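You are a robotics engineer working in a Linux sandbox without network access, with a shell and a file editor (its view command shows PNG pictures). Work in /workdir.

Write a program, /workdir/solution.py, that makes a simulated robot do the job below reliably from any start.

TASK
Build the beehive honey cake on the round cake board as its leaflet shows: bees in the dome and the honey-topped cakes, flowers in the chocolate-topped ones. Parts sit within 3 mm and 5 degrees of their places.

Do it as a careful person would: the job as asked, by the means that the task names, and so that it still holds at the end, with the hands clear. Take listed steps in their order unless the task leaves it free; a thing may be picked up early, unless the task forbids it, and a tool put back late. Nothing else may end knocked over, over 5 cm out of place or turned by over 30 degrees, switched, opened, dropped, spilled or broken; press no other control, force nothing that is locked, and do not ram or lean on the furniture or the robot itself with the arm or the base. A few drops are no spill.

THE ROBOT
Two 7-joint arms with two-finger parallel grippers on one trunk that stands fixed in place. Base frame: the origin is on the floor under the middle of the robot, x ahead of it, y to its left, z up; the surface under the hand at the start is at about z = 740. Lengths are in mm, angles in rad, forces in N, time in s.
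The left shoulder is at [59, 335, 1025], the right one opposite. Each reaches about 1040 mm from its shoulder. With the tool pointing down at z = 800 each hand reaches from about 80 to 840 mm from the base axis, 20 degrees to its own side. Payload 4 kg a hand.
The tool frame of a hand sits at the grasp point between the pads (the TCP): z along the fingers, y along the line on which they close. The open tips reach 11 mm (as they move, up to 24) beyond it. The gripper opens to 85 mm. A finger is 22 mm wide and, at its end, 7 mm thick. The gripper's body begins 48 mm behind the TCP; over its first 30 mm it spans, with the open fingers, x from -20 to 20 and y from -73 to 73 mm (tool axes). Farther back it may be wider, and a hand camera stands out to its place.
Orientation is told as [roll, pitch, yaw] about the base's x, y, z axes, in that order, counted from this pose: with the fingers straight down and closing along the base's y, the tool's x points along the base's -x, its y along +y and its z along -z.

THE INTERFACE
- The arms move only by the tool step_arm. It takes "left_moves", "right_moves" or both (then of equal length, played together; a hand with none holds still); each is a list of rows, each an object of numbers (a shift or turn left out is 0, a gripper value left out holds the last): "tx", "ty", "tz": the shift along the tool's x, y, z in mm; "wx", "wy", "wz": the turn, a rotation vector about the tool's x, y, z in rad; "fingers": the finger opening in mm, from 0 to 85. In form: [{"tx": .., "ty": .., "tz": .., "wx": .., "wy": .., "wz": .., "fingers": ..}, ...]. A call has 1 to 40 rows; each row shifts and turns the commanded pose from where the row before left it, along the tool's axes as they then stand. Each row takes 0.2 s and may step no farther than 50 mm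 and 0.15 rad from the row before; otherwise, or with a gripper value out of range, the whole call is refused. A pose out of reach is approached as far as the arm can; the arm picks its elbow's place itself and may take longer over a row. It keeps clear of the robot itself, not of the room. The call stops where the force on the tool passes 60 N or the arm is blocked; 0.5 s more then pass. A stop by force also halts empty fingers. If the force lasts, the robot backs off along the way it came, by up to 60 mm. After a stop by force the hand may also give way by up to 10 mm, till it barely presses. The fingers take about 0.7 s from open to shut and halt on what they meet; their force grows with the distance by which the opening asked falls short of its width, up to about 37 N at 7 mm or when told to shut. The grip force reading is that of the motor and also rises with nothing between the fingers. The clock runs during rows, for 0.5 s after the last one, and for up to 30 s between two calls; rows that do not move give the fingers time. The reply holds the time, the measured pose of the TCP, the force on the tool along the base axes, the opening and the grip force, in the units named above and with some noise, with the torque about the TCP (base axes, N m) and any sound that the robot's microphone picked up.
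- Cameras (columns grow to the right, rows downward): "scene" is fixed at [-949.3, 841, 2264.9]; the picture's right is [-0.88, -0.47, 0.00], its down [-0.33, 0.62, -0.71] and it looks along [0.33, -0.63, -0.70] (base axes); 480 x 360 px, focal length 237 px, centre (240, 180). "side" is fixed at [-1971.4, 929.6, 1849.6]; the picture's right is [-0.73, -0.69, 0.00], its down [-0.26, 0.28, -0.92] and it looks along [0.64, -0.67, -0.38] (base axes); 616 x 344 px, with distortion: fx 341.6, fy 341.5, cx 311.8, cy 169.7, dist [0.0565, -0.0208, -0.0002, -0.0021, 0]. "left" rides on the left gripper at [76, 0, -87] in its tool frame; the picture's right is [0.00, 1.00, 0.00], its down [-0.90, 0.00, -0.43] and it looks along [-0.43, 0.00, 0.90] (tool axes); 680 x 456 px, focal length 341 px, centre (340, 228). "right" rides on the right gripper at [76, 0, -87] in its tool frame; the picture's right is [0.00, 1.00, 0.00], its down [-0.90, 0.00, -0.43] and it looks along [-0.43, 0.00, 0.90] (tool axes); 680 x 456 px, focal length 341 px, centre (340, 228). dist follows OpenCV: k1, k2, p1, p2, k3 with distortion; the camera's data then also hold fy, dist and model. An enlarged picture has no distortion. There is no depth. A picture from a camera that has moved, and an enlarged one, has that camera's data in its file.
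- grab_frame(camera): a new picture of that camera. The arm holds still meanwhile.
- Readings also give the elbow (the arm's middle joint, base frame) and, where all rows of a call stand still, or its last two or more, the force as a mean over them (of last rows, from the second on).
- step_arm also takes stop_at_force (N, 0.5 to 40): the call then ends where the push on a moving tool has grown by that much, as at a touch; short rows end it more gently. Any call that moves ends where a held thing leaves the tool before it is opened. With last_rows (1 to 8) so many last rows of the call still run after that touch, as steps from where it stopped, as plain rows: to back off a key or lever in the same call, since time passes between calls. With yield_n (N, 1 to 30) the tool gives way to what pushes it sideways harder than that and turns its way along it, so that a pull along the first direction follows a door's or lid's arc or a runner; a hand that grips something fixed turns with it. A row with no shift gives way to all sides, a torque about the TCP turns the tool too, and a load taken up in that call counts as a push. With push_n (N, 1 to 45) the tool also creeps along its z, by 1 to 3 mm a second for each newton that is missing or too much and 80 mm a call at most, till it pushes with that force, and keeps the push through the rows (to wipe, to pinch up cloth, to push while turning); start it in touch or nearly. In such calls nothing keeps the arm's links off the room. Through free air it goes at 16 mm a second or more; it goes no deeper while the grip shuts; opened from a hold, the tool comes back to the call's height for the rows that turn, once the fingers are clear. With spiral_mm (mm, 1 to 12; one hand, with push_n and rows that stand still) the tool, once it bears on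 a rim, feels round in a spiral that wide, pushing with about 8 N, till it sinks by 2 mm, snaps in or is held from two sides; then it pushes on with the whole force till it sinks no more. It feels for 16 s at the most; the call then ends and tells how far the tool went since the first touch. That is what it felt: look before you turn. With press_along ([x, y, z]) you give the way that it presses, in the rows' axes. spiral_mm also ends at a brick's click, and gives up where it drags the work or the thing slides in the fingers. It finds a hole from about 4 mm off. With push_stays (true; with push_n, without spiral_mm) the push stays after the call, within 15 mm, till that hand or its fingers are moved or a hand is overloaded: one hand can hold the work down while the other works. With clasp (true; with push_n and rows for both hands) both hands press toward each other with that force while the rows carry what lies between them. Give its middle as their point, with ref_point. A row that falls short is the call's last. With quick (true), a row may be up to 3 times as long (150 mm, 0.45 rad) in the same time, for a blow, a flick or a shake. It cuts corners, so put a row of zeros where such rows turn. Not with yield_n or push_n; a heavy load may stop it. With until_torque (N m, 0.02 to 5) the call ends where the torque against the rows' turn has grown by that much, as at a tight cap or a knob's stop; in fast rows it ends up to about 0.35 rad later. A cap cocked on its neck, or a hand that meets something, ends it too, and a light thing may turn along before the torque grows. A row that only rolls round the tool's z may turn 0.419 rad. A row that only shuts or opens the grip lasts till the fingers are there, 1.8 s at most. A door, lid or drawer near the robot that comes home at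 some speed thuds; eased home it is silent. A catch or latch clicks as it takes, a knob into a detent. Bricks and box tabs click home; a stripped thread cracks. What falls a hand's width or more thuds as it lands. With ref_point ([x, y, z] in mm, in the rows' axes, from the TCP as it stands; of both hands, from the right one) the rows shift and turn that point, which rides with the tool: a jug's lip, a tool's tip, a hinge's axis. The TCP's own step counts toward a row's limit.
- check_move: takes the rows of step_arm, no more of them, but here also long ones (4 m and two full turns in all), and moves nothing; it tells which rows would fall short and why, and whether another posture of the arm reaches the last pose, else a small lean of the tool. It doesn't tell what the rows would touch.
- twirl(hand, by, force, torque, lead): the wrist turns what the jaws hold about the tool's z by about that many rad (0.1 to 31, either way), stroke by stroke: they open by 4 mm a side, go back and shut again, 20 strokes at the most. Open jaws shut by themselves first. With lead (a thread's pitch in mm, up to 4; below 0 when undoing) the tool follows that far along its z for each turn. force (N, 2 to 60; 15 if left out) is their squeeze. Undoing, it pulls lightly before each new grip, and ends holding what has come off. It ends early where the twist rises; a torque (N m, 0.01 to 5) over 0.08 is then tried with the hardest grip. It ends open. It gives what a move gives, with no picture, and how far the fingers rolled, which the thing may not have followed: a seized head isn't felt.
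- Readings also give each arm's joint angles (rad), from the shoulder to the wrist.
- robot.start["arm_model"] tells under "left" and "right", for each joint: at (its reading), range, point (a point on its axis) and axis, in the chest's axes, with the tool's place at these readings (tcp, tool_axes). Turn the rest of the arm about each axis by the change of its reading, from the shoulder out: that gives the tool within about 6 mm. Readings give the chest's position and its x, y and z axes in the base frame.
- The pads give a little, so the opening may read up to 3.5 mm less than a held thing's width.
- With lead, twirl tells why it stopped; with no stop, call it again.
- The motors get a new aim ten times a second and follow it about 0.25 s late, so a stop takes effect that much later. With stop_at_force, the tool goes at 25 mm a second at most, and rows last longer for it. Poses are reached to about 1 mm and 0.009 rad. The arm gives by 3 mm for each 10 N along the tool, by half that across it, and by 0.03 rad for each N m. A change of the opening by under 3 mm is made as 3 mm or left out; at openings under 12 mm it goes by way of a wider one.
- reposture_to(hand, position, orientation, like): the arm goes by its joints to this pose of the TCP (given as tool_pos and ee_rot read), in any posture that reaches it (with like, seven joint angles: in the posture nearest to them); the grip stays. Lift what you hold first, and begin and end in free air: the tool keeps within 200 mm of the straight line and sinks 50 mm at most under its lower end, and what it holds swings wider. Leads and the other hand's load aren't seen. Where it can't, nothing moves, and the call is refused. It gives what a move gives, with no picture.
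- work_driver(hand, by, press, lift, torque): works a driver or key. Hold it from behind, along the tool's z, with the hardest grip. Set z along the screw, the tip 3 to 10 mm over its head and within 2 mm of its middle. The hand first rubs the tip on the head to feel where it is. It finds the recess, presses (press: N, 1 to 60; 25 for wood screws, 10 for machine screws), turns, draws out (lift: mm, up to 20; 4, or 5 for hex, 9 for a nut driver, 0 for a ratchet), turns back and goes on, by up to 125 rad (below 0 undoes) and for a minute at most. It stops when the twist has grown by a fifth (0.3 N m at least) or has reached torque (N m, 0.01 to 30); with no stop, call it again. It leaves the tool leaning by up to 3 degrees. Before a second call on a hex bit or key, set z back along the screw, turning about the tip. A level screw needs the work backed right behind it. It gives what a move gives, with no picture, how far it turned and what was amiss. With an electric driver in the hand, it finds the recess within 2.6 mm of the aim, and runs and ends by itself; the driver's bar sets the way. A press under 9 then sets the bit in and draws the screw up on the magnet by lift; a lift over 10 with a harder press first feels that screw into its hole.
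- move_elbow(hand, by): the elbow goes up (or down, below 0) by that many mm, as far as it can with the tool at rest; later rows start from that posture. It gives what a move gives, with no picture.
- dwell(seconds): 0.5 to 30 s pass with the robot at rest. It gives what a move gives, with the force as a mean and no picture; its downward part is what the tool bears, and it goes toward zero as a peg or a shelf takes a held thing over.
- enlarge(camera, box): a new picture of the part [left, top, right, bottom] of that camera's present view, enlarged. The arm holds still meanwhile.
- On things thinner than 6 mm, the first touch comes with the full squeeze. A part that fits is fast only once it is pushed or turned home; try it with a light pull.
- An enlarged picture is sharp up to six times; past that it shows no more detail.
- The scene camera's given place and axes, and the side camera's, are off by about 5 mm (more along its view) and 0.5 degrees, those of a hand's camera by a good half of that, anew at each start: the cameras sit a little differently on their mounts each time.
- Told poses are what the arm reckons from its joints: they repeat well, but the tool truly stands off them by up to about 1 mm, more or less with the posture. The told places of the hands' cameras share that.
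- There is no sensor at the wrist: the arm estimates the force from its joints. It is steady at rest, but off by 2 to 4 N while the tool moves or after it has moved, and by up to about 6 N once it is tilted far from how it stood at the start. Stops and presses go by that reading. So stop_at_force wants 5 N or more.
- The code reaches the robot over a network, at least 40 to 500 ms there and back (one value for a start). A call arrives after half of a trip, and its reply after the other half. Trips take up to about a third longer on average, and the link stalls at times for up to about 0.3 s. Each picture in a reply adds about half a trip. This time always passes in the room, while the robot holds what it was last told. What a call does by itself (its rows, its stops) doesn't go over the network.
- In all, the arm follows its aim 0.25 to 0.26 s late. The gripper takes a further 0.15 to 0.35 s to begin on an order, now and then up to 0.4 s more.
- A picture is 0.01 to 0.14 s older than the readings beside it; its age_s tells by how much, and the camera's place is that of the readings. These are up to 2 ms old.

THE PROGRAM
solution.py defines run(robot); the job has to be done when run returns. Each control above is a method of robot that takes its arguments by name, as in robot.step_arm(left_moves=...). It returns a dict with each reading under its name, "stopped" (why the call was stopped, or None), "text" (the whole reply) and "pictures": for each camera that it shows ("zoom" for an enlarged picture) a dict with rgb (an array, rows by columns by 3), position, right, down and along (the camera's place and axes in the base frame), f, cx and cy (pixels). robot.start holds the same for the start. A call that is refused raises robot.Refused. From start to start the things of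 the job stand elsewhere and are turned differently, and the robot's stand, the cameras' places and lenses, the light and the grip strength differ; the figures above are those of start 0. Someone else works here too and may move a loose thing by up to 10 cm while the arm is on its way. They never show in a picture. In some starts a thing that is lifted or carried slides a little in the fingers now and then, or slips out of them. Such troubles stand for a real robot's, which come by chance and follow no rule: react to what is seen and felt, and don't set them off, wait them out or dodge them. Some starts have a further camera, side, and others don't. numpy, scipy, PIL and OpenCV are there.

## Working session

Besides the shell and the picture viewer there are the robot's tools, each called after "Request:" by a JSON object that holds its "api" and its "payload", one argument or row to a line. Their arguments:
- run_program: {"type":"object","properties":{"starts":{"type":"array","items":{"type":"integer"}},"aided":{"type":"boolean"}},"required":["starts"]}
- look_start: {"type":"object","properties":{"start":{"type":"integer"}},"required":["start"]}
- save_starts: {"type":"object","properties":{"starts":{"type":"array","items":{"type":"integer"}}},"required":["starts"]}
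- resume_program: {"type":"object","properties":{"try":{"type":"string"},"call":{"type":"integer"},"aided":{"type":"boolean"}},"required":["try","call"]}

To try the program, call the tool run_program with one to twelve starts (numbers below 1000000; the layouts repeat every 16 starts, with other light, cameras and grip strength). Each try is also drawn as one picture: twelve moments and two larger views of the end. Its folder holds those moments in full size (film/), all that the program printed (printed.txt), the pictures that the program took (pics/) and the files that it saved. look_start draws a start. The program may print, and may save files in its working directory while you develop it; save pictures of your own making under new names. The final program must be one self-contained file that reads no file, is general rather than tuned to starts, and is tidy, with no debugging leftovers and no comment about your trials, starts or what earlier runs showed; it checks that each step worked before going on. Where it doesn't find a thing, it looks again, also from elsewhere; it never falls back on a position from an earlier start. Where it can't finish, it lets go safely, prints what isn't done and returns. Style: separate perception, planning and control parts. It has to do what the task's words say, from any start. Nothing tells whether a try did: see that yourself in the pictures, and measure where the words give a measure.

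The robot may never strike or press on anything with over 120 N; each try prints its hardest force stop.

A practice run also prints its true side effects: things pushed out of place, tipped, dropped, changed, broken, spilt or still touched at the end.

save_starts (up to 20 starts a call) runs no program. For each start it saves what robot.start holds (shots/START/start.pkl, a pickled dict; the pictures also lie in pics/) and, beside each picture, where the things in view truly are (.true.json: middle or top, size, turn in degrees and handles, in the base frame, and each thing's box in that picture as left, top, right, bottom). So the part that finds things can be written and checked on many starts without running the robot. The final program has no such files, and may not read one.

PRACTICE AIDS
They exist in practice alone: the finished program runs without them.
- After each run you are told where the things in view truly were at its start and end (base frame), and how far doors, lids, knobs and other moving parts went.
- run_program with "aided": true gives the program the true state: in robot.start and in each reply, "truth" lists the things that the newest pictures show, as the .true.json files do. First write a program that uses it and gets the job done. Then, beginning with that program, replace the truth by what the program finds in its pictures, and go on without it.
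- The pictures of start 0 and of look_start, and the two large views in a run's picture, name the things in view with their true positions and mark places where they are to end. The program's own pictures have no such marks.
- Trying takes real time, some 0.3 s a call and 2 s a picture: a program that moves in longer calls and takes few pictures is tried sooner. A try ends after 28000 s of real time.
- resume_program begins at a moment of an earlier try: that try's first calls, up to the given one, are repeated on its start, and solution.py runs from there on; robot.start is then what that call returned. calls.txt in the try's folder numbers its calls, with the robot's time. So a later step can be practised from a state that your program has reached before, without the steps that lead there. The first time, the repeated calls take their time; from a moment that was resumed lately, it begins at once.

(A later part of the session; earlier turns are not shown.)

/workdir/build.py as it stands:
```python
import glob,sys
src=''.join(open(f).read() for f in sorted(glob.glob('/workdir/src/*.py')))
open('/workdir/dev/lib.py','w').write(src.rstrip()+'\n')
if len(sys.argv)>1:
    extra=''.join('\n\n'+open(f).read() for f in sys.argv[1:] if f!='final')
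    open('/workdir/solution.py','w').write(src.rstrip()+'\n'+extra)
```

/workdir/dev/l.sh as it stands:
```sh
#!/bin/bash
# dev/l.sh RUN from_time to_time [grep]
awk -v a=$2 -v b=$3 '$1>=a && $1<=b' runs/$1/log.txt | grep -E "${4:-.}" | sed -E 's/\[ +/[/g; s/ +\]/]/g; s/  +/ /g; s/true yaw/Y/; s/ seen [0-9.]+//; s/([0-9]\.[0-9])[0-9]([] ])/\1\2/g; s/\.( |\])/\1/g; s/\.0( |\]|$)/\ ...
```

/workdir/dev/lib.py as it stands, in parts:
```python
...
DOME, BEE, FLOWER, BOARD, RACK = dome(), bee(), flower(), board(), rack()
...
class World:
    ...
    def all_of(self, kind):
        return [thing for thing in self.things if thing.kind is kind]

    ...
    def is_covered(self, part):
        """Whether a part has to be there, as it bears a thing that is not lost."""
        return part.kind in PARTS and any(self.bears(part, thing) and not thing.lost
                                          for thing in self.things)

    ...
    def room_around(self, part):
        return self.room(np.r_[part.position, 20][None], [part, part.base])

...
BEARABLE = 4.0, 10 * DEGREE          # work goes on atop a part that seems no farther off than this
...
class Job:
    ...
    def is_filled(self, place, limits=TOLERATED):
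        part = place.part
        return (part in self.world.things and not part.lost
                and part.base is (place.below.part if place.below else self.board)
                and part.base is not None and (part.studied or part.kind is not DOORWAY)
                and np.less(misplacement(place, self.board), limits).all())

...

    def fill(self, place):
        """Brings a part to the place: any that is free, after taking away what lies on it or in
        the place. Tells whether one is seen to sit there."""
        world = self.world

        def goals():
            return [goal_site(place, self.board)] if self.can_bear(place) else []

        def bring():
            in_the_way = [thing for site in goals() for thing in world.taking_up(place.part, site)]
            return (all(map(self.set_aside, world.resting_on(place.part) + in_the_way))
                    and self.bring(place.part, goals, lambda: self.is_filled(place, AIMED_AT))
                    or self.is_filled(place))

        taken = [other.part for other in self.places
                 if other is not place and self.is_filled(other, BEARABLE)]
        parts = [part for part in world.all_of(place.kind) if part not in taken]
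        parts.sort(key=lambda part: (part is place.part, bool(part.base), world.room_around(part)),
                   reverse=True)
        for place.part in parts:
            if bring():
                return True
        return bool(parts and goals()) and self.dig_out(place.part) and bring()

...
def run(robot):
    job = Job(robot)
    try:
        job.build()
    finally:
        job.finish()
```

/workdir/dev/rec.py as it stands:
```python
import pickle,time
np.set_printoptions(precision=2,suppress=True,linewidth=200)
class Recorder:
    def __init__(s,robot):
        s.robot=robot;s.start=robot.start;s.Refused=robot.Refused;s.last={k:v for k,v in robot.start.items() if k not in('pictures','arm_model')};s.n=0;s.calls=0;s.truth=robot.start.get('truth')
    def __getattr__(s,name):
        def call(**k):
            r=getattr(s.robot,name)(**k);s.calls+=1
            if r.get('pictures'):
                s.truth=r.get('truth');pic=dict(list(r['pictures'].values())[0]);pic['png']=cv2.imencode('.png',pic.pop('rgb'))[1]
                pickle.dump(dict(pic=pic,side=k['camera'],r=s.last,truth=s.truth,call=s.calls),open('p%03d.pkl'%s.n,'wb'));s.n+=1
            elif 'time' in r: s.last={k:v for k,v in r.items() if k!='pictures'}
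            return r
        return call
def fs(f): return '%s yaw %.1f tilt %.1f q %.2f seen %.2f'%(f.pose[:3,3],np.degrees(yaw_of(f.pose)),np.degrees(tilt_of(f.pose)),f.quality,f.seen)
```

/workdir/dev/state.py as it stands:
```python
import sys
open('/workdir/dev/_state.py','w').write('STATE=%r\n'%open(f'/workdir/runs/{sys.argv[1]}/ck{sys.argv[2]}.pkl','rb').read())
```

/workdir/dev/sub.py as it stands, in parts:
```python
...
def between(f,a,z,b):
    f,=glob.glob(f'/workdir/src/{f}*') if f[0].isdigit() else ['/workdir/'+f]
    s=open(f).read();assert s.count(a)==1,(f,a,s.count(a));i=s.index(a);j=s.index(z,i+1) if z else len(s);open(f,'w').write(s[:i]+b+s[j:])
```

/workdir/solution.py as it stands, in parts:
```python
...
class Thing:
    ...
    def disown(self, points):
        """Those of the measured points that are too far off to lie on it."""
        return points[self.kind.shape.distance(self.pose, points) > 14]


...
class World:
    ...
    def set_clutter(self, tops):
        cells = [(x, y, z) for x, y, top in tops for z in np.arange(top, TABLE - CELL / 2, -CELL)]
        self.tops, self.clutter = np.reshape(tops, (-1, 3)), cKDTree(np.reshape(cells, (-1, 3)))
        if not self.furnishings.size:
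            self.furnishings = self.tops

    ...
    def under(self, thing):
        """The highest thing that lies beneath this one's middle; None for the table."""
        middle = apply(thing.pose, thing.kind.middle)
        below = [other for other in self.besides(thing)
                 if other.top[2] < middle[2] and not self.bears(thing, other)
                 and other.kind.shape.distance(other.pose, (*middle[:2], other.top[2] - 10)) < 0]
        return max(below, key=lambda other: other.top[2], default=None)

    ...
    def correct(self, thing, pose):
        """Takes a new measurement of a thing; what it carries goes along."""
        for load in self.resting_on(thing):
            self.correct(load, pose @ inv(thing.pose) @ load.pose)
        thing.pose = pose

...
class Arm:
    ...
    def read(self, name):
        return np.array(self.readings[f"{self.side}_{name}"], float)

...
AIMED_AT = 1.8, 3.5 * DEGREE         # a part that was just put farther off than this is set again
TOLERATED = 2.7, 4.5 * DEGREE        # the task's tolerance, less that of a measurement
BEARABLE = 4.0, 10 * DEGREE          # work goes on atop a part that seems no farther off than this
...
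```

Request:
{"api": "resume_program", "payload": {
  "try": "038_start233",
  "call": 567
}}

```text
start 233: the program ran to its end; ended at 1139 s after 46 calls; force stops 0; side effects: none; picture: runs/039_start233/film.png
truly, at the start (base frame, mm): round cake board middle [655.0, 150.0, 753.0], turned -90.0 degrees; doorway cake layer middle [404.0, 487.0, 748.0], turned -83.0 degrees; widest plain cake layer middle [613.0, 392.0, 748.0], turned -89.0 degrees; wide cake layer middle [854.0, 495.0, 748.0], turned -77.0 degrees; medium cake layer middle [430.0, 343.0, 748.0], turned -113.0 degrees; narrow cake layer middle [792.0, -358.0, 748.0], turned 23.0 degrees; solid cake layer middle [806.0, -147.0, 748.0], turned -69.0 degrees; glazed cake dome middle [777.0, -241.0, 751.0], turned -171.0 degrees; honey-topped comb cake middle [621.0, -49.0, 756.0], turned -114.0 degrees; chocolate-topped comb cake middle [700.0, -88.0, 756.0], turned -103.0 degrees; honey-topped comb cake middle [696.0, -168.0, 756.0], turned 10.0 degrees; chocolate-topped comb cake middle [466.0, 31.0, 756.0], turned 29.0 degrees; honey-topped comb cake middle [463.0, -120.0, 756.0], turned -153.0 degrees; chocolate-topped comb cake middle [918.0, -141.0, 756.0], turned 12.0 degrees; sugar bee middle [638.0, -237.0, 747.0], turned -119.0 degrees; sugar flower middle [780.0, -21.0, 756.0], turned -20.0 degrees
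truly, at the end (base frame, mm): round cake board middle [655.0, 150.0, 753.0], turned -90.0 degrees; doorway cake layer middle [656.0, 151.0, 768.0], turned -90.0 degrees; widest plain cake layer middle [658.0, 151.0, 784.0], turned -101.0 degrees; wide cake layer middle [655.0, 150.0, 800.0], turned -42.0 degrees; medium cake layer middle [655.0, 151.0, 816.0], turned -111.0 degrees; narrow cake layer middle [655.0, 150.0, 832.0], turned 98.0 degrees; solid cake layer middle [655.0, 150.0, 848.0], turned -9.0 degrees; glazed cake dome middle [656.0, 150.0, 867.0], turned -82.0 degrees; honey-topped comb cake middle [734.0, 196.0, 776.0], turned -89.0 degrees; chocolate-topped comb cake middle [734.0, 105.0, 776.0], turned -150.0 degrees; honey-topped comb cake middle [655.0, 60.0, 776.0], turned 30.0 degrees; chocolate-topped comb cake middle [655.0, 240.0, 776.0], turned 150.0 degrees; honey-topped comb cake middle [576.0, 196.0, 776.0], turned -150.0 degrees; chocolate-topped comb cake middle [576.0, 105.0, 776.0], turned -31.0 degrees; sugar bee middle [655.0, 150.0, 877.0], turned -89.0 degrees; sugar flower middle [577.0, 105.0, 790.0], turned 54.0 degrees
```

```bash
cd /workdir && dev/l.sh 039_start233 1118 1200 | cut -c1-160
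```

```text
1119 c38 p19 board [656 150 766] yaw -90 tilt 0 q 0.6 d [0.1 0.2 0] 
1119 c39 p20 doorway l [658.6 150.9 760] yaw -91.1 tilt 0 q 1 d [2.3 1.1 0] 
1119 c39 p20 widest pl [658.3 150.8 776] yaw -15 tilt 0 q 0.9 d [0.1 -0.1 0] 
1119 c39 p20 wide laye [656 150 792] yaw 15 tilt 0 q 1 d [-2.4 -0.9 0] 
1119 c39 p20 medium la [655.7 150.4 808] yaw -30 tilt 0 q 1 d [-0.2 -0.2 0] 
1119 c39 p20 narrow la [656.2 150.2 824] yaw 75 tilt 0 q 1 d [-0.2 0 0] 
1119 c39 p20 solid lay [655.6 150.2 840] yaw 60 tilt 0 q 1 d [0.2 0.1 0] 
1119 c39 p20 dome [656.2 149.9 856] yaw 90 tilt 0 q 1 d [0.2 -0.1 0] 
1119 c40 p21 sugar bee [656.1 149.8 884] yaw -88.8 tilt 0.5 q 0.9 d [-0.2 -0.1 0] 
1119 c40 INSPECT !2.7/1.1 2.5/0 0.0/0 0.5/0 0.2/0 0.4/0 0.3/0 0.8/0.7 0.8/0 0.8/0.6 0.4/0.1 0.9/0.1 1.3/0.8 0.2/1.3 0.1/1.7 0.2/0.6 0.1/2.1 0.2/0.4 0.4/0.1 0.5/
1132 c44 p22 doorway l [656.2 150.8 760] yaw -91.1 tilt 0 q 0.9 d [-2.4 -0.1 0] 
1132 c44 STUDY p22 0s doorway l [659 151 760] [657.1 150.9 760] yaw -91.1 tilt 0 q 0.9 
1139 c46 END cpu 7
```

```bash
cd /workdir && export OMP_NUM_THREADS=1 && cat > /tmp/e.py <<'EOF'
from dev.sub import *
between('50', '''        self.world.correct(thing, fit.pose)
        self.world.set_clutter(thing.disown''', '''        return True

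    def follow_up''', '''        if self.world.is_covered(thing):
            thing.pose = fit.pose
        else:
            self.world.correct(thing, fit.pose)
            thing.base, thing.studied = self.world.under(thing), False
        self.world.set_clutter(thing.disown(self.world.tops))
        thing.lost = False
''')
EOF
PYTHONPATH=. python3 /tmp/e.py && echo 'TOLERATED = 2.2, 4.5 * DEGREE' > /tmp/strict.py && python3 build.py dev/_state.py /tmp/strict.py dev/rec.py dev/log.py && sed -i 's/^TOLERATED = 2.7, /TOLERATED = 2.2, /' solution.py && grep -n '^TOLERATED' solution.py
```

```text
2021:TOLERATED = 2.2, 4.5 * DEGREE        # the task's tolerance, less that of a measurement
2338:TOLERATED = 2.2, 4.5 * DEGREE
```

Request:
{"api": "resume_program", "payload": {
  "try": "038_start233",
  "call": 567
}}

```text
start 233: the program ran to its end; ended at 1788 s after 396 calls; force stops 0; side effects: none; picture: runs/040_start233/film.png
truly, at the start (base frame, mm): round cake board middle [655.0, 150.0, 753.0], turned -90.0 degrees; doorway cake layer middle [404.0, 487.0, 748.0], turned -83.0 degrees; widest plain cake layer middle [613.0, 392.0, 748.0], turned -89.0 degrees; wide cake layer middle [854.0, 495.0, 748.0], turned -77.0 degrees; medium cake layer middle [430.0, 343.0, 748.0], turned -113.0 degrees; narrow cake layer middle [792.0, -358.0, 748.0], turned 23.0 degrees; solid cake layer middle [806.0, -147.0, 748.0], turned -69.0 degrees; glazed cake dome middle [777.0, -241.0, 751.0], turned -171.0 degrees; honey-topped comb cake middle [621.0, -49.0, 756.0], turned -114.0 degrees; chocolate-topped comb cake middle [700.0, -88.0, 756.0], turned -103.0 degrees; honey-topped comb cake middle [696.0, -168.0, 756.0], turned 10.0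 degrees; chocolate-topped comb cake middle [466.0, 31.0, 756.0], turned 29.0 degrees; honey-topped comb cake middle [463.0, -120.0, 756.0], turned -153.0 degrees; chocolate-topped comb cake middle [918.0, -141.0, 756.0], turned 12.0 degrees; sugar bee middle [638.0, -237.0, 747.0], turned -119.0 degrees; sugar flower middle [780.0, -21.0, 756.0], turned -20.0 degrees
truly, at the end (base frame, mm): round cake board middle [655.0, 150.0, 753.0], turned -90.0 degrees; doorway cake layer middle [656.0, 151.0, 768.0], turned -90.0 degrees; widest plain cake layer middle [655.0, 150.0, 784.0], turned -101.0 degrees; wide cake layer middle [655.0, 150.0, 800.0], turned -42.0 degrees; medium cake layer middle [656.0, 151.0, 816.0], turned -111.0 degrees; narrow cake layer middle [654.0, 150.0, 832.0], turned 84.0 degrees; solid cake layer middle [656.0, 150.0, 848.0], turned 7.0 degrees; glazed cake dome middle [656.0, 150.0, 867.0], turned -96.0 degrees; honey-topped comb cake middle [734.0, 196.0, 776.0], turned -89.0 degrees; chocolate-topped comb cake middle [734.0, 105.0, 776.0], turned -150.0 degrees; honey-topped comb cake middle [655.0, 60.0, 776.0], turned 30.0 degrees; chocolate-topped comb cake middle [655.0, 240.0, 776.0], turned 150.0 degrees; honey-topped comb cake middle [576.0, 196.0, 776.0], turned -150.0 degrees; chocolate-topped comb cake middle [576.0, 105.0, 776.0], turned -31.0 degrees; sugar bee middle [444.0, 144.0, 747.0], turned -40.0 degrees; sugar flower middle [576.0, 105.0, 790.0], turned 54.0 degrees
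sugar bee: the sugar bee isn't where it was
sugar bee: the sugar bee isn't where it was
sugar bee: the sugar bee isn't where it was
sugar bee: the sugar bee isn't where it was
Not in place: 1 x sugar bee
```

```bash
cd /workdir && dev/l.sh 040_start233 1118 9000 'INSPECT|STUDY|PLAN|MISHAP|FILL.*False|LAID|detect' | cut -c1-150 | grep -v -E 'PLAN (dome|solid|narrow|medium|wide).*goal' | uniq -c | head -50
```

```text
      1 1118 c39 INSPECT !3.0/1.1 !2.7/0 0.3/0 0.2/0 0.5/0 0.1/0 0.6/0 0.8/0.7 0.8/0 0.4/0.2 0.3/0.1 0.8/0.1 1.4/0.9 0.2/1.5 0.2/1.7 0.2/0.7 0.1/1.9 0.2/0.2 0
      1 1132 c43 STUDY p22 0s doorway l [658 151 760] [656.8 151.2 760] yaw -91.3 tilt 0 q 0.9 
      1 1141 c47 STUDY p24 0s widest pl [658 151 776] [658 150.7 776] yaw -15.2 tilt 0 q 0.9 
      1 1141 c47 PLAN sugar bee [656 149 884] 1s left cost 0.4 w22.9 lean 0 az 1 cam- > goal lean 45 az 22 cam^
      1 1173 c67 MISHAP the sugar bee isn't where it was
      1 1183 c71 STUDY p32 11s sugar bee [640 -60 757] [640.7 -59.7 745.8] yaw -76 tilt 90.4 q 0.9 
      1 1497 c260 PLAN sugar bee [641 -60 746] 1s None
      1 1503 c261 PLAN sugar bee [641 -60 746] 1s None
      1 1503 c261 PLAN sugar bee [641 -60 746] 0s right cost 0.7 w22.5 lean 0 az 25 cam- > goal lean 0 az 48 cam-
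      1 1532 c278 PLAN sugar bee [441 140 747] 1s None
      1 1539 c279 PLAN sugar bee [441 140 747] 1s None
      1 1539 c279 FILL 13 sugar bee False
      1 1539 c279 PLAN sugar bee [441 140 747] 1s None
      1 1539 c279 PLAN sugar bee [441 140 747] 0s right cost 0.8 w22.4 lean 0 az 48 cam- > goal lean 0 az 26 cam-
      1 1570 c295 MISHAP the sugar bee isn't where it was
      1 1577 c299 STUDY p104 0s sugar bee [639 -57 747] [638.8 -57.2 747] yaw -56.9 tilt 90.1 q 0.9 
      1 1577 c299 PLAN sugar bee [639 -57 747] 1s None
      1 1583 c300 PLAN sugar bee [639 -57 747] 1s None
      1 1583 c300 FILL 13 sugar bee False
      1 1583 c300 PLAN sugar bee [639 -57 747] 1s None
      1 1583 c300 PLAN sugar bee [639 -57 747] 0s right cost 0.6 w22.7 lean 0 az 26 cam- > goal lean 0 az 48 cam-
      1 1613 c316 MISHAP the sugar bee isn't where it was
      1 1621 c320 STUDY p111 0s sugar bee [443 138 747] [442 138.1 747.1] yaw -52.4 tilt 90.4 q 0.9 
      1 1621 c320 PLAN sugar bee [442 138 747] 1s None
      1 1628 c321 PLAN sugar bee [442 138 747] 1s None
      1 1628 c321 FILL 13 sugar bee False
      1 1628 c321 PLAN sugar bee [442 138 747] 1s None
      1 1628 c321 PLAN sugar bee [442 138 747] 0s right cost 0.7 w22.5 lean 0 az 49 cam- > goal lean 0 az 26 cam-
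      1 1660 c338 PLAN sugar bee [641 -60 747] 1s None
      1 1667 c339 PLAN sugar bee [641 -60 747] 1s None
      1 1667 c339 FILL 13 sugar bee False
      1 1667 c339 PLAN sugar bee [641 -60 747] 1s None
      1 1667 c339 PLAN sugar bee [641 -60 747] 0s right cost 0.8 w22.4 lean 0 az 27 cam- > goal lean 0 az 49 cam-
      1 1696 c355 PLAN sugar bee [440 140 747] 1s None
      1 1703 c356 PLAN sugar bee [440 140 747] 1s None
      1 1703 c356 FILL 13 sugar bee False
      1 1703 c356 PLAN sugar bee [440 140 747] 1s None
      1 1703 c356 PLAN sugar bee [440 140 747] 0s right cost 0.8 w22.4 lean 0 az 49 cam- > goal lean 0 az 27 cam-
      1 1735 c373 MISHAP the sugar bee isn't where it was
      1 1743 c377 STUDY p128 0s sugar bee [639 -57 747] [638.9 -57.5 747] yaw -55.1 tilt 89.3 q 0.9 
      1 1743 c377 PLAN sugar bee [639 -58 747] 1s None
      1 1749 c378 PLAN sugar bee [639 -58 747] 1s None
      1 1749 c378 FILL 13 sugar bee False
      1 1749 c378 PLAN sugar bee [639 -58 747] 1s None
      1 1749 c378 PLAN sugar bee [639 -58 747] 1s right cost 0.6 w22.7 lean 0 az 27 cam- > goal lean 0 az 50 cam-
      1 1781 c395 PLAN sugar bee [440 140 747] 1s None
      1 1788 c396 PLAN sugar bee [440 140 747] 1s None
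      1 1788 c396 FILL 13 sugar bee False
```

```bash
cd /workdir && export OMP_NUM_THREADS=1 && cat > /tmp/e.py <<'EOF'
from dev.sub import *
sub('50', '''    def fill(self, place):
        """Brings a part to the place: any that is free, after taking away what lies on it or in
        the place. Tells whether one is seen to sit there."""
''', '''    def candidates(self, place):
        """The parts that may go to a place, the handiest first. The dome may at last have the bee
        of a small cake, since a lying bee can only be stood up in a free hole of those."""
        world = self.world
        taken = [other.part for other in self.places if other is not place
                 and other.kind is place.kind and self.is_filled(other, BEARABLE)]
        free = [part for part in world.all_of(place.kind) if part not in taken]
        free.sort(key=lambda part: (part is place.part, bool(part.base), world.room_around(part)),
                  reverse=True)
        return free + taken if place.below and place.below.kind is DOME else free

    def fill(self, place):
        """Brings a part to the place, after taking away what lies on it or in the place.
        Tells whether one is seen to sit there."""
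''')
between('50', '''        taken = [other.part for other in self.places
                 if other is not place''', '''        for place.part in parts:''', '''        parts = self.candidates(place)
''')
EOF
PYTHONPATH=. python3 /tmp/e.py && python3 dev/state.py 040_start233 260 && python3 build.py dev/_state.py dev/rec.py dev/log.py && awk 'length>100' src/*.py; sed -n 827p runs/040_start233/calls.txt
```

```text
827 1497.3 s enlarge
```

Request:
{"api": "resume_program", "payload": {
  "try": "040_start233",
  "call": 827
}}

```text
start 233: the program ran to its end; ended at 1637 s after 80 calls; force stops 0; side effects: none; picture: runs/041_start233/film.png
truly, at the start (base frame, mm): round cake board middle [655.0, 150.0, 753.0], turned -90.0 degrees; doorway cake layer middle [404.0, 487.0, 748.0], turned -83.0 degrees; widest plain cake layer middle [613.0, 392.0, 748.0], turned -89.0 degrees; wide cake layer middle [854.0, 495.0, 748.0], turned -77.0 degrees; medium cake layer middle [430.0, 343.0, 748.0], turned -113.0 degrees; narrow cake layer middle [792.0, -358.0, 748.0], turned 23.0 degrees; solid cake layer middle [806.0, -147.0, 748.0], turned -69.0 degrees; glazed cake dome middle [777.0, -241.0, 751.0], turned -171.0 degrees; honey-topped comb cake middle [621.0, -49.0, 756.0], turned -114.0 degrees; chocolate-topped comb cake middle [700.0, -88.0, 756.0], turned -103.0 degrees; honey-topped comb cake middle [696.0, -168.0, 756.0], turned 10.0 degrees; chocolate-topped comb cake middle [466.0, 31.0, 756.0], turned 29.0 degrees; honey-topped comb cake middle [463.0, -120.0, 756.0], turned -153.0 degrees; chocolate-topped comb cake middle [918.0, -141.0, 756.0], turned 12.0 degrees; sugar bee middle [638.0, -237.0, 747.0], turned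 -119.0 degrees; sugar flower middle [780.0, -21.0, 756.0], turned -20.0 degrees
truly, at the end (base frame, mm): round cake board middle [655.0, 150.0, 753.0], turned -90.0 degrees; doorway cake layer middle [656.0, 151.0, 768.0], turned -90.0 degrees; widest plain cake layer middle [655.0, 150.0, 784.0], turned -101.0 degrees; wide cake layer middle [655.0, 150.0, 800.0], turned -42.0 degrees; medium cake layer middle [656.0, 151.0, 816.0], turned -111.0 degrees; narrow cake layer middle [654.0, 150.0, 832.0], turned 84.0 degrees; solid cake layer middle [656.0, 150.0, 848.0], turned 7.0 degrees; glazed cake dome middle [656.0, 150.0, 867.0], turned -96.0 degrees; honey-topped comb cake middle [734.0, 196.0, 776.0], turned -89.0 degrees; chocolate-topped comb cake middle [734.0, 105.0, 776.0], turned -150.0 degrees; honey-topped comb cake middle [655.0, 60.0, 776.0], turned 30.0 degrees; chocolate-topped comb cake middle [655.0, 240.0, 776.0], turned 150.0 degrees; honey-topped comb cake middle [576.0, 196.0, 776.0], turned -150.0 degrees; chocolate-topped comb cake middle [576.0, 105.0, 776.0], turned -31.0 degrees; sugar bee middle [734.0, 196.0, 791.0], turned -89.0 degrees; sugar flower middle [576.0, 105.0, 790.0], turned 54.0 degrees
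```

```bash
cd /workdir && dev/l.sh 041_start233 0 9000 'INSPECT|PLAN|MISHAP' | cut -c1-190; cp -r src bak/src_i; python3 build.py final; wc -l solution.py; grep -n -c 'pickle\|STATE\|open(' solution.py; python3 -m pyflakes solution.py 2>&1 | head; python3 -c "import ast;ast.parse(open('solution.py').read())"; cat dev/sum.py; df -h /workdir | tail -1; head -40 solution.py
```

```text
1497 c2 PLAN sugar bee [641 -60 746] 1s None
1503 c3 PLAN sugar bee [641 -60 746] 1s None
1503 c3 PLAN sugar bee [734 196 798] 0s left cost 0.5 w22.9 lean 15 az 1 cam^ > goal lean 14 az -3 cam^
1533 c20 PLAN sugar bee [641 -60 746] 2s left cost 8.4 w22.5 lean 48 az 25 cam^ > hold lean 42 az -79 camv
1567 c39 PLAN sugar bee [734 196 798] 0s left cost 1.6 w22.9 lean 0 az 93 cam- > goal lean 1 az 0 cam-
1632 c79 INSPECT 0.5/1.1 0.5/0 0.2/0 0.7/0 0.8/0 0.7/0 1.1/0 0.7/0.7 0.7/0 0.4/0.2 0.4/0.2 0.9/0.1 1.4/0.8 0.1/1.2 0.3/2.2 0.2/0.7 0.1/2.1 0.2/0.2 0.4/0.2 0.2/0.9
2339 solution.py
0
python3.13: No module named pyflakes
# python3 -m dev.sum PREFIX : worst inspected errors, and the last wide picture of each try
import sys,glob,re,os,cv2,numpy as np
ims=[]
for d in sorted(glob.glob(f'runs/{sys.argv[1]}_*')):
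    if os.path.exists(d+'/log.txt'):
        L=open(d+'/log.txt').read();I=re.findall('INSPECT (.*)',L)
        e=np.array([x.strip('!').split('/') for x in I[-1].split() if '/' in x],float) if I else np.zeros((1,2))
        print(d[5:],'inspections',len(I),'worst',e.max(0),'!' if I and '!' in I[-1] else '','surveys',L.count('missing'),'studies',L.count('STUDY'),'plans',L.count('PLAN'),'none',len(re.findall('PLAN.*None',L)))
    P=[p for p in sorted(glob.glob(d+'/pics/*.png'),key=lambda p:int(os.path.basename(p).split('_')[0])) if 'zoom' not in p]
    if P:
        im=cv2.imread(P[-1])[:340,130:550].copy();cv2.putText(im,d.split('start')[1],(5,25),0,.8,(0,255,0),2);ims.append(im)
ims+=[0*ims[0]]*(-len(ims)%3)
cv2.imwrite('view/a.png',np.vstack([np.hstack(ims[i:i+3]) for i in range(0,len(ims),3)]))
/dev/vda        252G   14G   69G  17% /
"""Builds the beehive honey cake on its board, in the order of the leaflet.

The hand cameras find the parts by fitting their shapes to edges in the pictures. Each part is
then taken, measured in the fingers, set down and checked; a topper that can't be stood up in one
move is set down on the way and taken anew. What has moved or fallen is searched for again.

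The file has six parts: geometry, the kit, perception, planning, control and the job.
Lengths are in mm, angles in rad, forces in N; poses are 4 x 4 matrices in the base frame.
"""
import copy
import itertools
from collections import Counter, namedtuple
from contextlib import suppress
from dataclasses import dataclass, replace

import cv2
import numpy as np
from scipy.spatial import ConvexHull, cKDTree
from scipy.spatial.transform import Rotation

# ======================================================================================
# Geometry
# ======================================================================================

X, Y, Z = np.eye(3)
TAU = 2 * np.pi
DEGREE = TAU / 360
norm = np.linalg.norm
inv = np.linalg.inv


def unit(vectors):
    vectors = np.asarray(vectors, float)
    return vectors / np.maximum(norm(vectors, axis=-1, keepdims=True), 1e-12)


def spin(vector):
    """Rotation matrix of a rotation vector."""
    return cv2.Rodrigues(np.asarray(vector, float))[0]
```

Request:
{"api": "run_program", "payload": {
  "starts": [300,301,302,303,307,312]
}}

```text
start 300: the program ran to its end; ended at 1076 s after 625 calls; force stops 0; side effects: none; picture: runs/042_start300/film.png
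truly, at the start (base frame, mm): round cake board middle [605.0, 100.0, 753.0], turned -90.0 degrees; doorway cake layer middle [456.0, 509.0, 748.0], turned -91.0 degrees; widest plain cake layer middle [695.0, 302.0, 748.0], turned -90.0 degrees; wide cake layer middle [861.0, 430.0, 748.0], turned -70.0 degrees; medium cake layer middle [440.0, 294.0, 748.0], turned -1.0 degrees; narrow cake layer middle [712.0, -94.0, 748.0], turned -53.0 degrees; solid cake layer middle [753.0, -219.0, 748.0], turned -75.0 degrees; glazed cake dome middle [735.0, -388.0, 751.0], turned 96.0 degrees; honey-topped comb cake middle [564.0, -123.0, 756.0], turned -78.0 degrees; chocolate-topped comb cake middle [625.0, -210.0, 756.0], turned 27.0 degrees; honey-topped comb cake middle [637.0, -411.0, 756.0], turned -121.0 degrees; chocolate-topped comb cake middle [856.0, -207.0, 756.0], turned 148.0 degrees; honey-topped comb cake middle [553.0, -416.0, 756.0], turned -128.0 degrees; chocolate-topped comb cake middle [418.0, 10.0, 756.0], turned 150.0 degrees; sugar bee middle [556.0, -248.0, 747.0], turned 74.0 degrees; sugar flower middle [370.0, -202.0, 756.0], turned -6.0 degrees
truly, at the end (base frame, mm): round cake board middle [605.0, 100.0, 753.0], turned -90.0 degrees; doorway cake layer middle [605.0, 100.0, 768.0], turned -89.0 degrees; widest plain cake layer middle [604.0, 100.0, 784.0], turned -138.0 degrees; wide cake layer middle [605.0, 100.0, 800.0], turned -145.0 degrees; medium cake layer middle [605.0, 101.0, 816.0], turned -31.0 degrees; narrow cake layer middle [605.0, 100.0, 832.0], turned -68.0 degrees; solid cake layer middle [605.0, 100.0, 848.0], turned -45.0 degrees; glazed cake dome middle [604.0, 101.0, 867.0], turned 124.0 degrees; honey-topped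 comb cake middle [526.0, 146.0, 776.0], turned 30.0 degrees; chocolate-topped comb cake middle [683.0, 55.0, 776.0], turned 90.0 degrees; honey-topped comb cake middle [683.0, 146.0, 776.0], turned -90.0 degrees; chocolate-topped comb cake middle [526.0, 55.0, 776.0], turned 149.0 degrees; honey-topped comb cake middle [604.0, 10.0, 776.0], turned -150.0 degrees; chocolate-topped comb cake middle [605.0, 191.0, 776.0], turned -90.0 degrees; sugar bee middle [605.0, 10.0, 791.0], turned -90.0 degrees; sugar flower middle [526.0, 56.0, 790.0], turned 54.0 degrees
widest plain layer: the widest plain layer isn't where it was

start 301: the program ran to its end; ended at 1091 s after 610 calls; force stops 0; side effects: none; picture: runs/042_start301/film.png
truly, at the start (base frame, mm): round cake board middle [567.0, 105.0, 753.0], turned -90.0 degrees; doorway cake layer middle [452.0, 444.0, 748.0], turned -12.0 degrees; widest plain cake layer middle [698.0, 321.0, 748.0], turned -91.0 degrees; wide cake layer middle [667.0, 451.0, 748.0], turned -88.0 degrees; medium cake layer middle [473.0, 303.0, 748.0], turned -76.0 degrees; narrow cake layer middle [834.0, -192.0, 748.0], turned 82.0 degrees; solid cake layer middle [766.0, -359.0, 748.0], turned -153.0 degrees; glazed cake dome middle [692.0, -224.0, 751.0], turned 13.0 degrees; honey-topped comb cake middle [627.0, -82.0, 756.0], turned 11.0 degrees; chocolate-topped comb cake middle [718.0, -95.0, 756.0], turned -178.0 degrees; honey-topped comb cake middle [617.0, -249.0, 756.0], turned -42.0 degrees; chocolate-topped comb cake middle [886.0, -370.0, 756.0], turned -111.0 degrees; honey-topped comb cake middle [396.0, -31.0, 756.0], turned -99.0 degrees; chocolate-topped comb cake middle [857.0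, -279.0, 756.0], turned 90.0 degrees; sugar bee middle [422.0, -299.0, 747.0], turned 84.0 degrees; sugar flower middle [614.0, -410.0, 756.0], turned -47.0 degrees
truly, at the end (base frame, mm): round cake board middle [567.0, 105.0, 753.0], turned -90.0 degrees; doorway cake layer middle [567.0, 105.0, 768.0], turned -90.0 degrees; widest plain cake layer middle [567.0, 105.0, 784.0], turned -121.0 degrees; wide cake layer middle [567.0, 105.0, 800.0], turned -133.0 degrees; medium cake layer middle [567.0, 105.0, 816.0], turned -106.0 degrees; narrow cake layer middle [566.0, 103.0, 832.0], turned 19.0 degrees; solid cake layer middle [568.0, 105.0, 848.0], turned -107.0 degrees; glazed cake dome middle [567.0, 105.0, 867.0], turned -1.0 degrees; honey-topped comb cake middle [646.0, 150.0, 776.0], turned -90.0 degrees; chocolate-topped comb cake middle [488.0, 59.0, 776.0], turned 150.0 degrees; honey-topped comb cake middle [567.0, 14.0, 776.0], turned -90.0 degrees; chocolate-topped comb cake middle [568.0, 195.0, 776.0], turned -30.0 degrees; honey-topped comb cake middle [488.0, 150.0, 776.0], turned -90.0 degrees; chocolate-topped comb cake middle [646.0, 59.0, 776.0], turned -150.0 degrees; sugar bee middle [566.0, 14.0, 791.0], turned -90.0 degrees; sugar flower middle [646.0, 59.0, 790.0], turned 54.0 degrees
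narrow layer: the medium layer isn't where it was
honey-topped cake: the honey-topped cake isn't where it was
chocolate-topped cake: stopped in row 7 (right hand): the held thing left the tool
chocolate-topped cake: the chocolate-topped cake isn't where it was

start 302: the program ran to its end; ended at 1059 s after 588 calls; force stops 0; side effects: none; picture: runs/042_start302/film.png
truly, at the start (base frame, mm): round cake board middle [655.0, 150.0, 753.0], turned -90.0 degrees; doorway cake layer middle [561.0, 497.0, 748.0], turned 81.0 degrees; widest plain cake layer middle [722.0, 362.0, 748.0], turned 114.0 degrees; wide cake layer middle [735.0, 500.0, 748.0], turned -90.0 degrees; medium cake layer middle [409.0, 310.0, 748.0], turned -100.0 degrees; narrow cake layer middle [753.0, -52.0, 748.0], turned -103.0 degrees; solid cake layer middle [911.0, -196.0, 748.0], turned -149.0 degrees; glazed cake dome middle [425.0, -258.0, 751.0], turned -63.0 degrees; honey-topped comb cake middle [873.0, -103.0, 756.0], turned 175.0 degrees; chocolate-topped comb cake middle [409.0, 115.0, 756.0], turned -121.0 degrees; honey-topped comb cake middle [637.0, -135.0, 756.0], turned 83.0 degrees; chocolate-topped comb cake middle [785.0, -217.0, 756.0], turned -36.0 degrees; honey-topped comb cake middle [378.0, -143.0, 756.0], turned -35.0 degrees; chocolate-topped comb cake middle [683.0, -270.0, 756.0], turned 102.0 degrees; sugar bee middle [616.0, -279.0, 747.0], turned 112.0 degrees; sugar flower middle [373.0, -67.0, 755.0], turned 88.0 degrees
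truly, at the end (base frame, mm): round cake board middle [655.0, 150.0, 753.0], turned -90.0 degrees; doorway cake layer middle [655.0, 151.0, 768.0], turned -91.0 degrees; widest plain cake layer middle [655.0, 150.0, 784.0], turned 99.0 degrees; wide cake layer middle [655.0, 151.0, 800.0], turned -90.0 degrees; medium cake layer middle [655.0, 150.0, 816.0], turned -115.0 degrees; narrow cake layer middle [655.0, 150.0, 832.0], turned -43.0 degrees; solid cake layer middle [655.0, 150.0, 848.0], turned -104.0 degrees; glazed cake dome middle [655.0, 150.0, 867.0], turned -18.0 degrees; honey-topped comb cake middle [733.0, 196.0, 776.0], turned -30.0 degrees; chocolate-topped comb cake middle [576.0, 105.0, 776.0], turned -150.0 degrees; honey-topped comb cake middle [577.0, 196.0, 776.0], turned 90.0 degrees; chocolate-topped comb cake middle [733.0, 105.0, 776.0], turned -30.0 degrees; honey-topped comb cake middle [654.0, 60.0, 776.0], turned -30.0 degrees; chocolate-topped comb cake middle [655.0, 241.0, 776.0], turned 90.0 degrees; sugar bee middle [733.0, 196.0, 791.0], turned -88.0 degrees; sugar flower middle [576.0, 105.0, 790.0], turned 126.0 degrees

start 303: the program ran to its end; ended at 1134 s after 665 calls; force stops 0; side effects: none; picture: runs/042_start303/film.png
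truly, at the start (base frame, mm): round cake board middle [655.0, 150.0, 753.0], turned -90.0 degrees; doorway cake layer middle [485.0, 551.0, 748.0], turned 71.0 degrees; widest plain cake layer middle [745.0, 355.0, 748.0], turned -90.0 degrees; wide cake layer middle [661.0, 481.0, 748.0], turned 6.0 degrees; medium cake layer middle [436.0, 315.0, 748.0], turned -114.0 degrees; narrow cake layer middle [930.0, -137.0, 748.0], turned -90.0 degrees; solid cake layer middle [789.0, -224.0, 748.0], turned -179.0 degrees; glazed cake dome middle [690.0, -39.0, 751.0], turned 80.0 degrees; honey-topped comb cake middle [434.0, 84.0, 756.0], turned 108.0 degrees; chocolate-topped comb cake middle [693.0, -318.0, 756.0], turned 105.0 degrees; honey-topped comb cake middle [656.0, -150.0, 756.0], turned 92.0 degrees; chocolate-topped comb cake middle [459.0, 6.0, 756.0], turned 47.0 degrees; honey-topped comb cake middle [830.0, -129.0, 756.0], turned -102.0 degrees; chocolate-topped comb cake middle [363.0, -163.0, 756.0], turned -11.0 degrees; sugar bee middle [631.0, -31.0, 747.0], turned -168.0 degrees; sugar flower middle [440.0, 197.0, 756.0], turned 67.0 degrees
truly, at the end (base frame, mm): round cake board middle [618.0, 193.0, 753.0], turned -90.0 degrees; doorway cake layer middle [618.0, 192.0, 768.0], turned -89.0 degrees; widest plain cake layer middle [618.0, 192.0, 784.0], turned -134.0 degrees; wide cake layer middle [618.0, 193.0, 800.0], turned -24.0 degrees; medium cake layer middle [618.0, 193.0, 816.0], turned -128.0 degrees; narrow cake layer middle [618.0, 192.0, 832.0], turned -180.0 degrees; solid cake layer middle [619.0, 193.0, 848.0], turned -179.0 degrees; glazed cake dome middle [618.0, 193.0, 867.0], turned 154.0 degrees; honey-topped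 comb cake middle [540.0, 239.0, 776.0], turned 150.0 degrees; chocolate-topped comb cake middle [697.0, 147.0, 776.0], turned 151.0 degrees; honey-topped comb cake middle [618.0, 102.0, 776.0], turned -150.0 degrees; chocolate-topped comb cake middle [541.0, 147.0, 776.0], turned -30.0 degrees; honey-topped comb cake middle [697.0, 238.0, 776.0], turned -89.0 degrees; chocolate-topped comb cake middle [619.0, 284.0, 776.0], turned 90.0 degrees; sugar bee middle [619.0, 102.0, 791.0], turned -91.0 degrees; sugar flower middle [698.0, 147.0, 790.0], turned -18.0 degrees
doorway layer: the board isn't where it was
narrow layer: the medium layer isn't where it was
sugar bee: the sugar bee isn't where it was

start 307: the program ran to its end; ended at 1103 s after 653 calls; force stops 0; side effects: none; picture: runs/042_start307/film.png
truly, at the start (base frame, mm): round cake board middle [655.0, 0.0, 753.0], turned -90.0 degrees; doorway cake layer middle [427.0, 327.0, 748.0], turned -157.0 degrees; widest plain cake layer middle [740.0, 212.0, 748.0], turned -88.0 degrees; wide cake layer middle [621.0, 393.0, 748.0], turned -91.0 degrees; medium cake layer middle [592.0, 249.0, 748.0], turned -103.0 degrees; narrow cake layer middle [770.0, -184.0, 748.0], turned -84.0 degrees; solid cake layer middle [725.0, -401.0, 748.0], turned 123.0 degrees; glazed cake dome middle [782.0, -301.0, 751.0], turned -10.0 degrees; honey-topped comb cake middle [362.0, -307.0, 756.0], turned 141.0 degrees; chocolate-topped comb cake middle [680.0, -176.0, 756.0], turned -63.0 degrees; honey-topped comb cake middle [885.0, -324.0, 756.0], turned 142.0 degrees; chocolate-topped comb cake middle [372.0, -412.0, 756.0], turned -9.0 degrees; honey-topped comb cake middle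 [714.0, -311.0, 756.0], turned -94.0 degrees; chocolate-topped comb cake middle [398.0, -218.0, 756.0], turned -30.0 degrees; sugar bee middle [478.0, 46.0, 747.0], turned -78.0 degrees; sugar flower middle [465.0, -16.0, 756.0], turned -18.0 degrees
truly, at the end (base frame, mm): round cake board middle [655.0, 0.0, 753.0], turned -90.0 degrees; doorway cake layer middle [655.0, 0.0, 768.0], turned -90.0 degrees; widest plain cake layer middle [655.0, 0.0, 784.0], turned -104.0 degrees; wide cake layer middle [655.0, 0.0, 800.0], turned -122.0 degrees; medium cake layer middle [655.0, 0.0, 816.0], turned -119.0 degrees; narrow cake layer middle [655.0, 0.0, 832.0], turned -99.0 degrees; solid cake layer middle [655.0, 0.0, 848.0], turned 157.0 degrees; glazed cake dome middle [656.0, 0.0, 867.0], turned 18.0 degrees; honey-topped comb cake middle [576.0, 47.0, 776.0], turned -90.0 degrees; chocolate-topped comb cake middle [656.0, 91.0, 776.0], turned -150.0 degrees; honey-topped comb cake middle [655.0, -92.0, 776.0], turned -91.0 degrees; chocolate-topped comb cake middle [734.0, -44.0, 776.0], turned -90.0 degrees; honey-topped comb cake middle [733.0, 46.0, 776.0], turned -90.0 degrees; chocolate-topped comb cake middle [577.0, -45.0, 776.0], turned -30.0 degrees; sugar bee middle [733.0, 46.0, 791.0], turned -89.0 degrees; sugar flower middle [656.0, 91.0, 790.0], turned -18.0 degrees
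solid layer: stopped in row 3 (right hand): the held thing left the tool
solid layer: stopped in row 5 (right hand): the held thing left the tool
solid layer: the solid layer isn't where it was
solid layer: stopped in row 3 (right hand): the held thing left the tool
honey-topped cake: stopped in row 3 (right hand): the held thing left the tool
honey-topped cake: the honey-topped cake isn't where it was
chocolate-topped cake: stopped in row 2 (left hand): the held thing left the tool
chocolate-topped cake: stopped in row 3 (left hand): the held thing left the tool
chocolate-topped cake: stopped in row 3 (left hand): the held thing left the tool
chocolate-topped cake: stopped in row 3 (left hand): the held thing left the tool
chocolate-topped cake: stopped in row 6 (left hand): the held thing left the tool

start 312: the program ran to its end; ended at 1308 s after 672 calls; force stops 0; side effects: none; picture: runs/042_start312/film.png
truly, at the start (base frame, mm): round cake board middle [676.0, 217.0, 753.0], turned -91.0 degrees; doorway cake layer middle [487.0, 580.0, 748.0], turned -73.0 degrees; widest plain cake layer middle [746.0, 424.0, 748.0], turned 3.0 degrees; wide cake layer middle [717.0, 560.0, 748.0], turned -87.0 degrees; medium cake layer middle [447.0, 359.0, 748.0], turned -140.0 degrees; narrow cake layer middle [789.0, 8.0, 748.0], turned -90.0 degrees; solid cake layer middle [734.0, -101.0, 748.0], turned 98.0 degrees; glazed cake dome middle [871.0, -191.0, 751.0], turned 53.0 degrees; honey-topped comb cake middle [694.0, 24.0, 756.0], turned 106.0 degrees; chocolate-topped comb cake middle [365.0, -152.0, 756.0], turned 31.0 degrees; honey-topped comb cake middle [614.0, -260.0, 756.0], turned -169.0 degrees; chocolate-topped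 comb cake middle [619.0, -151.0, 756.0], turned -138.0 degrees; honey-topped comb cake middle [920.0, -94.0, 756.0], turned -124.0 degrees; chocolate-topped comb cake middle [760.0, -182.0, 756.0], turned 57.0 degrees; sugar bee middle [369.0, 72.0, 747.0], turned -29.0 degrees; sugar flower middle [433.0, 261.0, 756.0], turned -4.0 degrees
truly, at the end (base frame, mm): round cake board middle [676.0, 217.0, 753.0], turned -91.0 degrees; doorway cake layer middle [677.0, 217.0, 768.0], turned -91.0 degrees; widest plain cake layer middle [676.0, 217.0, 784.0], turned -13.0 degrees; wide cake layer middle [676.0, 217.0, 800.0], turned -133.0 degrees; medium cake layer middle [676.0, 217.0, 816.0], turned -159.0 degrees; narrow cake layer middle [676.0, 217.0, 832.0], turned -170.0 degrees; solid cake layer middle [676.0, 216.0, 848.0], turned 66.0 degrees; glazed cake dome middle [676.0, 217.0, 867.0], turned 68.0 degrees; honey-topped comb cake middle [674.0, 126.0, 776.0], turned -151.0 degrees; chocolate-topped comb cake middle [598.0, 173.0, 776.0], turned -31.0 degrees; honey-topped comb cake middle [599.0, 264.0, 776.0], turned 149.0 degrees; chocolate-topped comb cake middle [678.0, 308.0, 776.0], turned -151.0 degrees; honey-topped comb cake middle [756.0, 261.0, 776.0], turned 149.0 degrees; chocolate-topped comb cake middle [754.0, 170.0, 776.0], turned 89.0 degrees; sugar bee middle [674.0, 126.0, 791.0], turned -91.0 degrees; sugar flower middle [754.0, 170.0, 790.0], turned -91.0 degrees
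narrow layer: the narrow layer isn't where it was
narrow layer: the medium layer isn't where it was
sugar bee: the sugar bee isn't where it was
sugar flower: stopped in row 2 (left hand): the held thing left the tool
```

```bash
cd /workdir && export OMP_NUM_THREADS=1 && python3 -m dev.sum 042; ls runs/042_start301; ls runs/042_start301/pics | wc -l; ls runs/042_start301/pics | sed -n 150,176p | tr '\n' ' '; cat runs/042_start301/pics/$(ls runs/042_start301/pics | grep json | sed -n 80p) | tr -d ' \n' | head -c 600
```

```text
calls.txt
film
film.png
pics
printed.txt
solution.py
440
188_zoom.png 189_zoom.json 189_zoom.png 196_zoom.json 196_zoom.png 198_zoom.json 198_zoom.png 201_zoom.json 201_zoom.png 203_zoom.json 203_zoom.png 205_zoom.json 205_zoom.png 207_zoom.json 207_zoom.png 213_zoom.json 213_zoom.png 215_zoom.json 215_zoom.png 220_zoom.json 220_zoom.png 223_zoom.json 223_zoom.png 225_zoom.json 225_zoom.png 232_zoom.json 232_zoom.png {"position":[315.7,186.9,959.8],"right":[0.3627,0.8845,0.2932],"down":[0.7648,-0.4624,0.4487],"along":[0.5325,0.0615,-0.8442],"f":789.4,"cx":381.6,"cy":474.3,"age_s":0.031}
```

View /workdir/view/a.png

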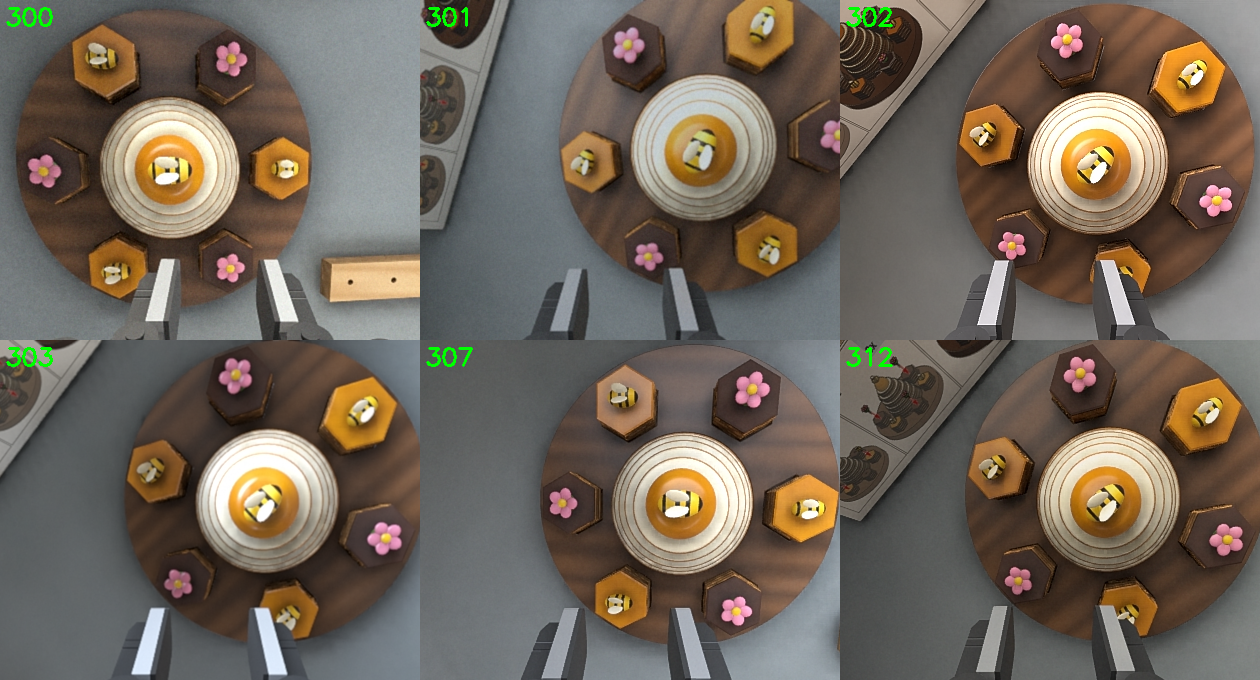

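```bash
cd /workdir && for s in 301 303 312; do echo $s $(ls runs/042_start$s/pics | grep png | sed 's/_zoom.png//' | awk '$1+0>=140 && $1+0<=260' | tr '\n' ' '); done; cat > dev/mont.py <<'EOF'
import sys,cv2,glob,numpy as np
cols=int(sys.argv[1]);ims=[];w=1360//cols
for a in sys.argv[2:]:
    if 'start' in a: run=a;continue
    lo,hi=map(int,(a.split('-')*2)[:2]) if '-' in a else (int(a),)*2
    for i in range(lo,hi+1):
        for p in glob.glob(f'runs/{run}/pics/{i:03d}_*.png'):
            im=cv2.resize(cv2.imread(p),(w,w*2//3),interpolation=cv2.INTER_AREA);cv2.putText(im,f'{run[-3:]}:{i}',(3,16),0,.5,(0,255,0),2);ims.append(im)
ims+=[0*ims[0]]*(-len(ims)%cols)
cv2.imwrite('view/a.png',np.vstack([np.hstack(ims[i:i+cols]) for i in range(0,len(ims),cols)]))
EOF
python3 dev/mont.py 6 042_start301 160-225
```

```text
301 140 142 146 149 151 156 159 161 165 168 170 174 178 180 188 189 196 198 201 203 205 207 213 215 220 223 225 232 235 239 241 243 249 251 256 260
303 141 144 147 151 153 156 163 166 168 170 175 177 179 183 185 188 192 194 196 203 205 207 211 214 216 221 225 227 232 234 237 243 245 248 250 252 254 259
312 141 145 148 150 154 157 159 167 169 171 175 178 180 185 187 190 195 197 203 205 207 209 212 217 218 225 227 229 232 234 236 240 242 244 252 254 256
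```

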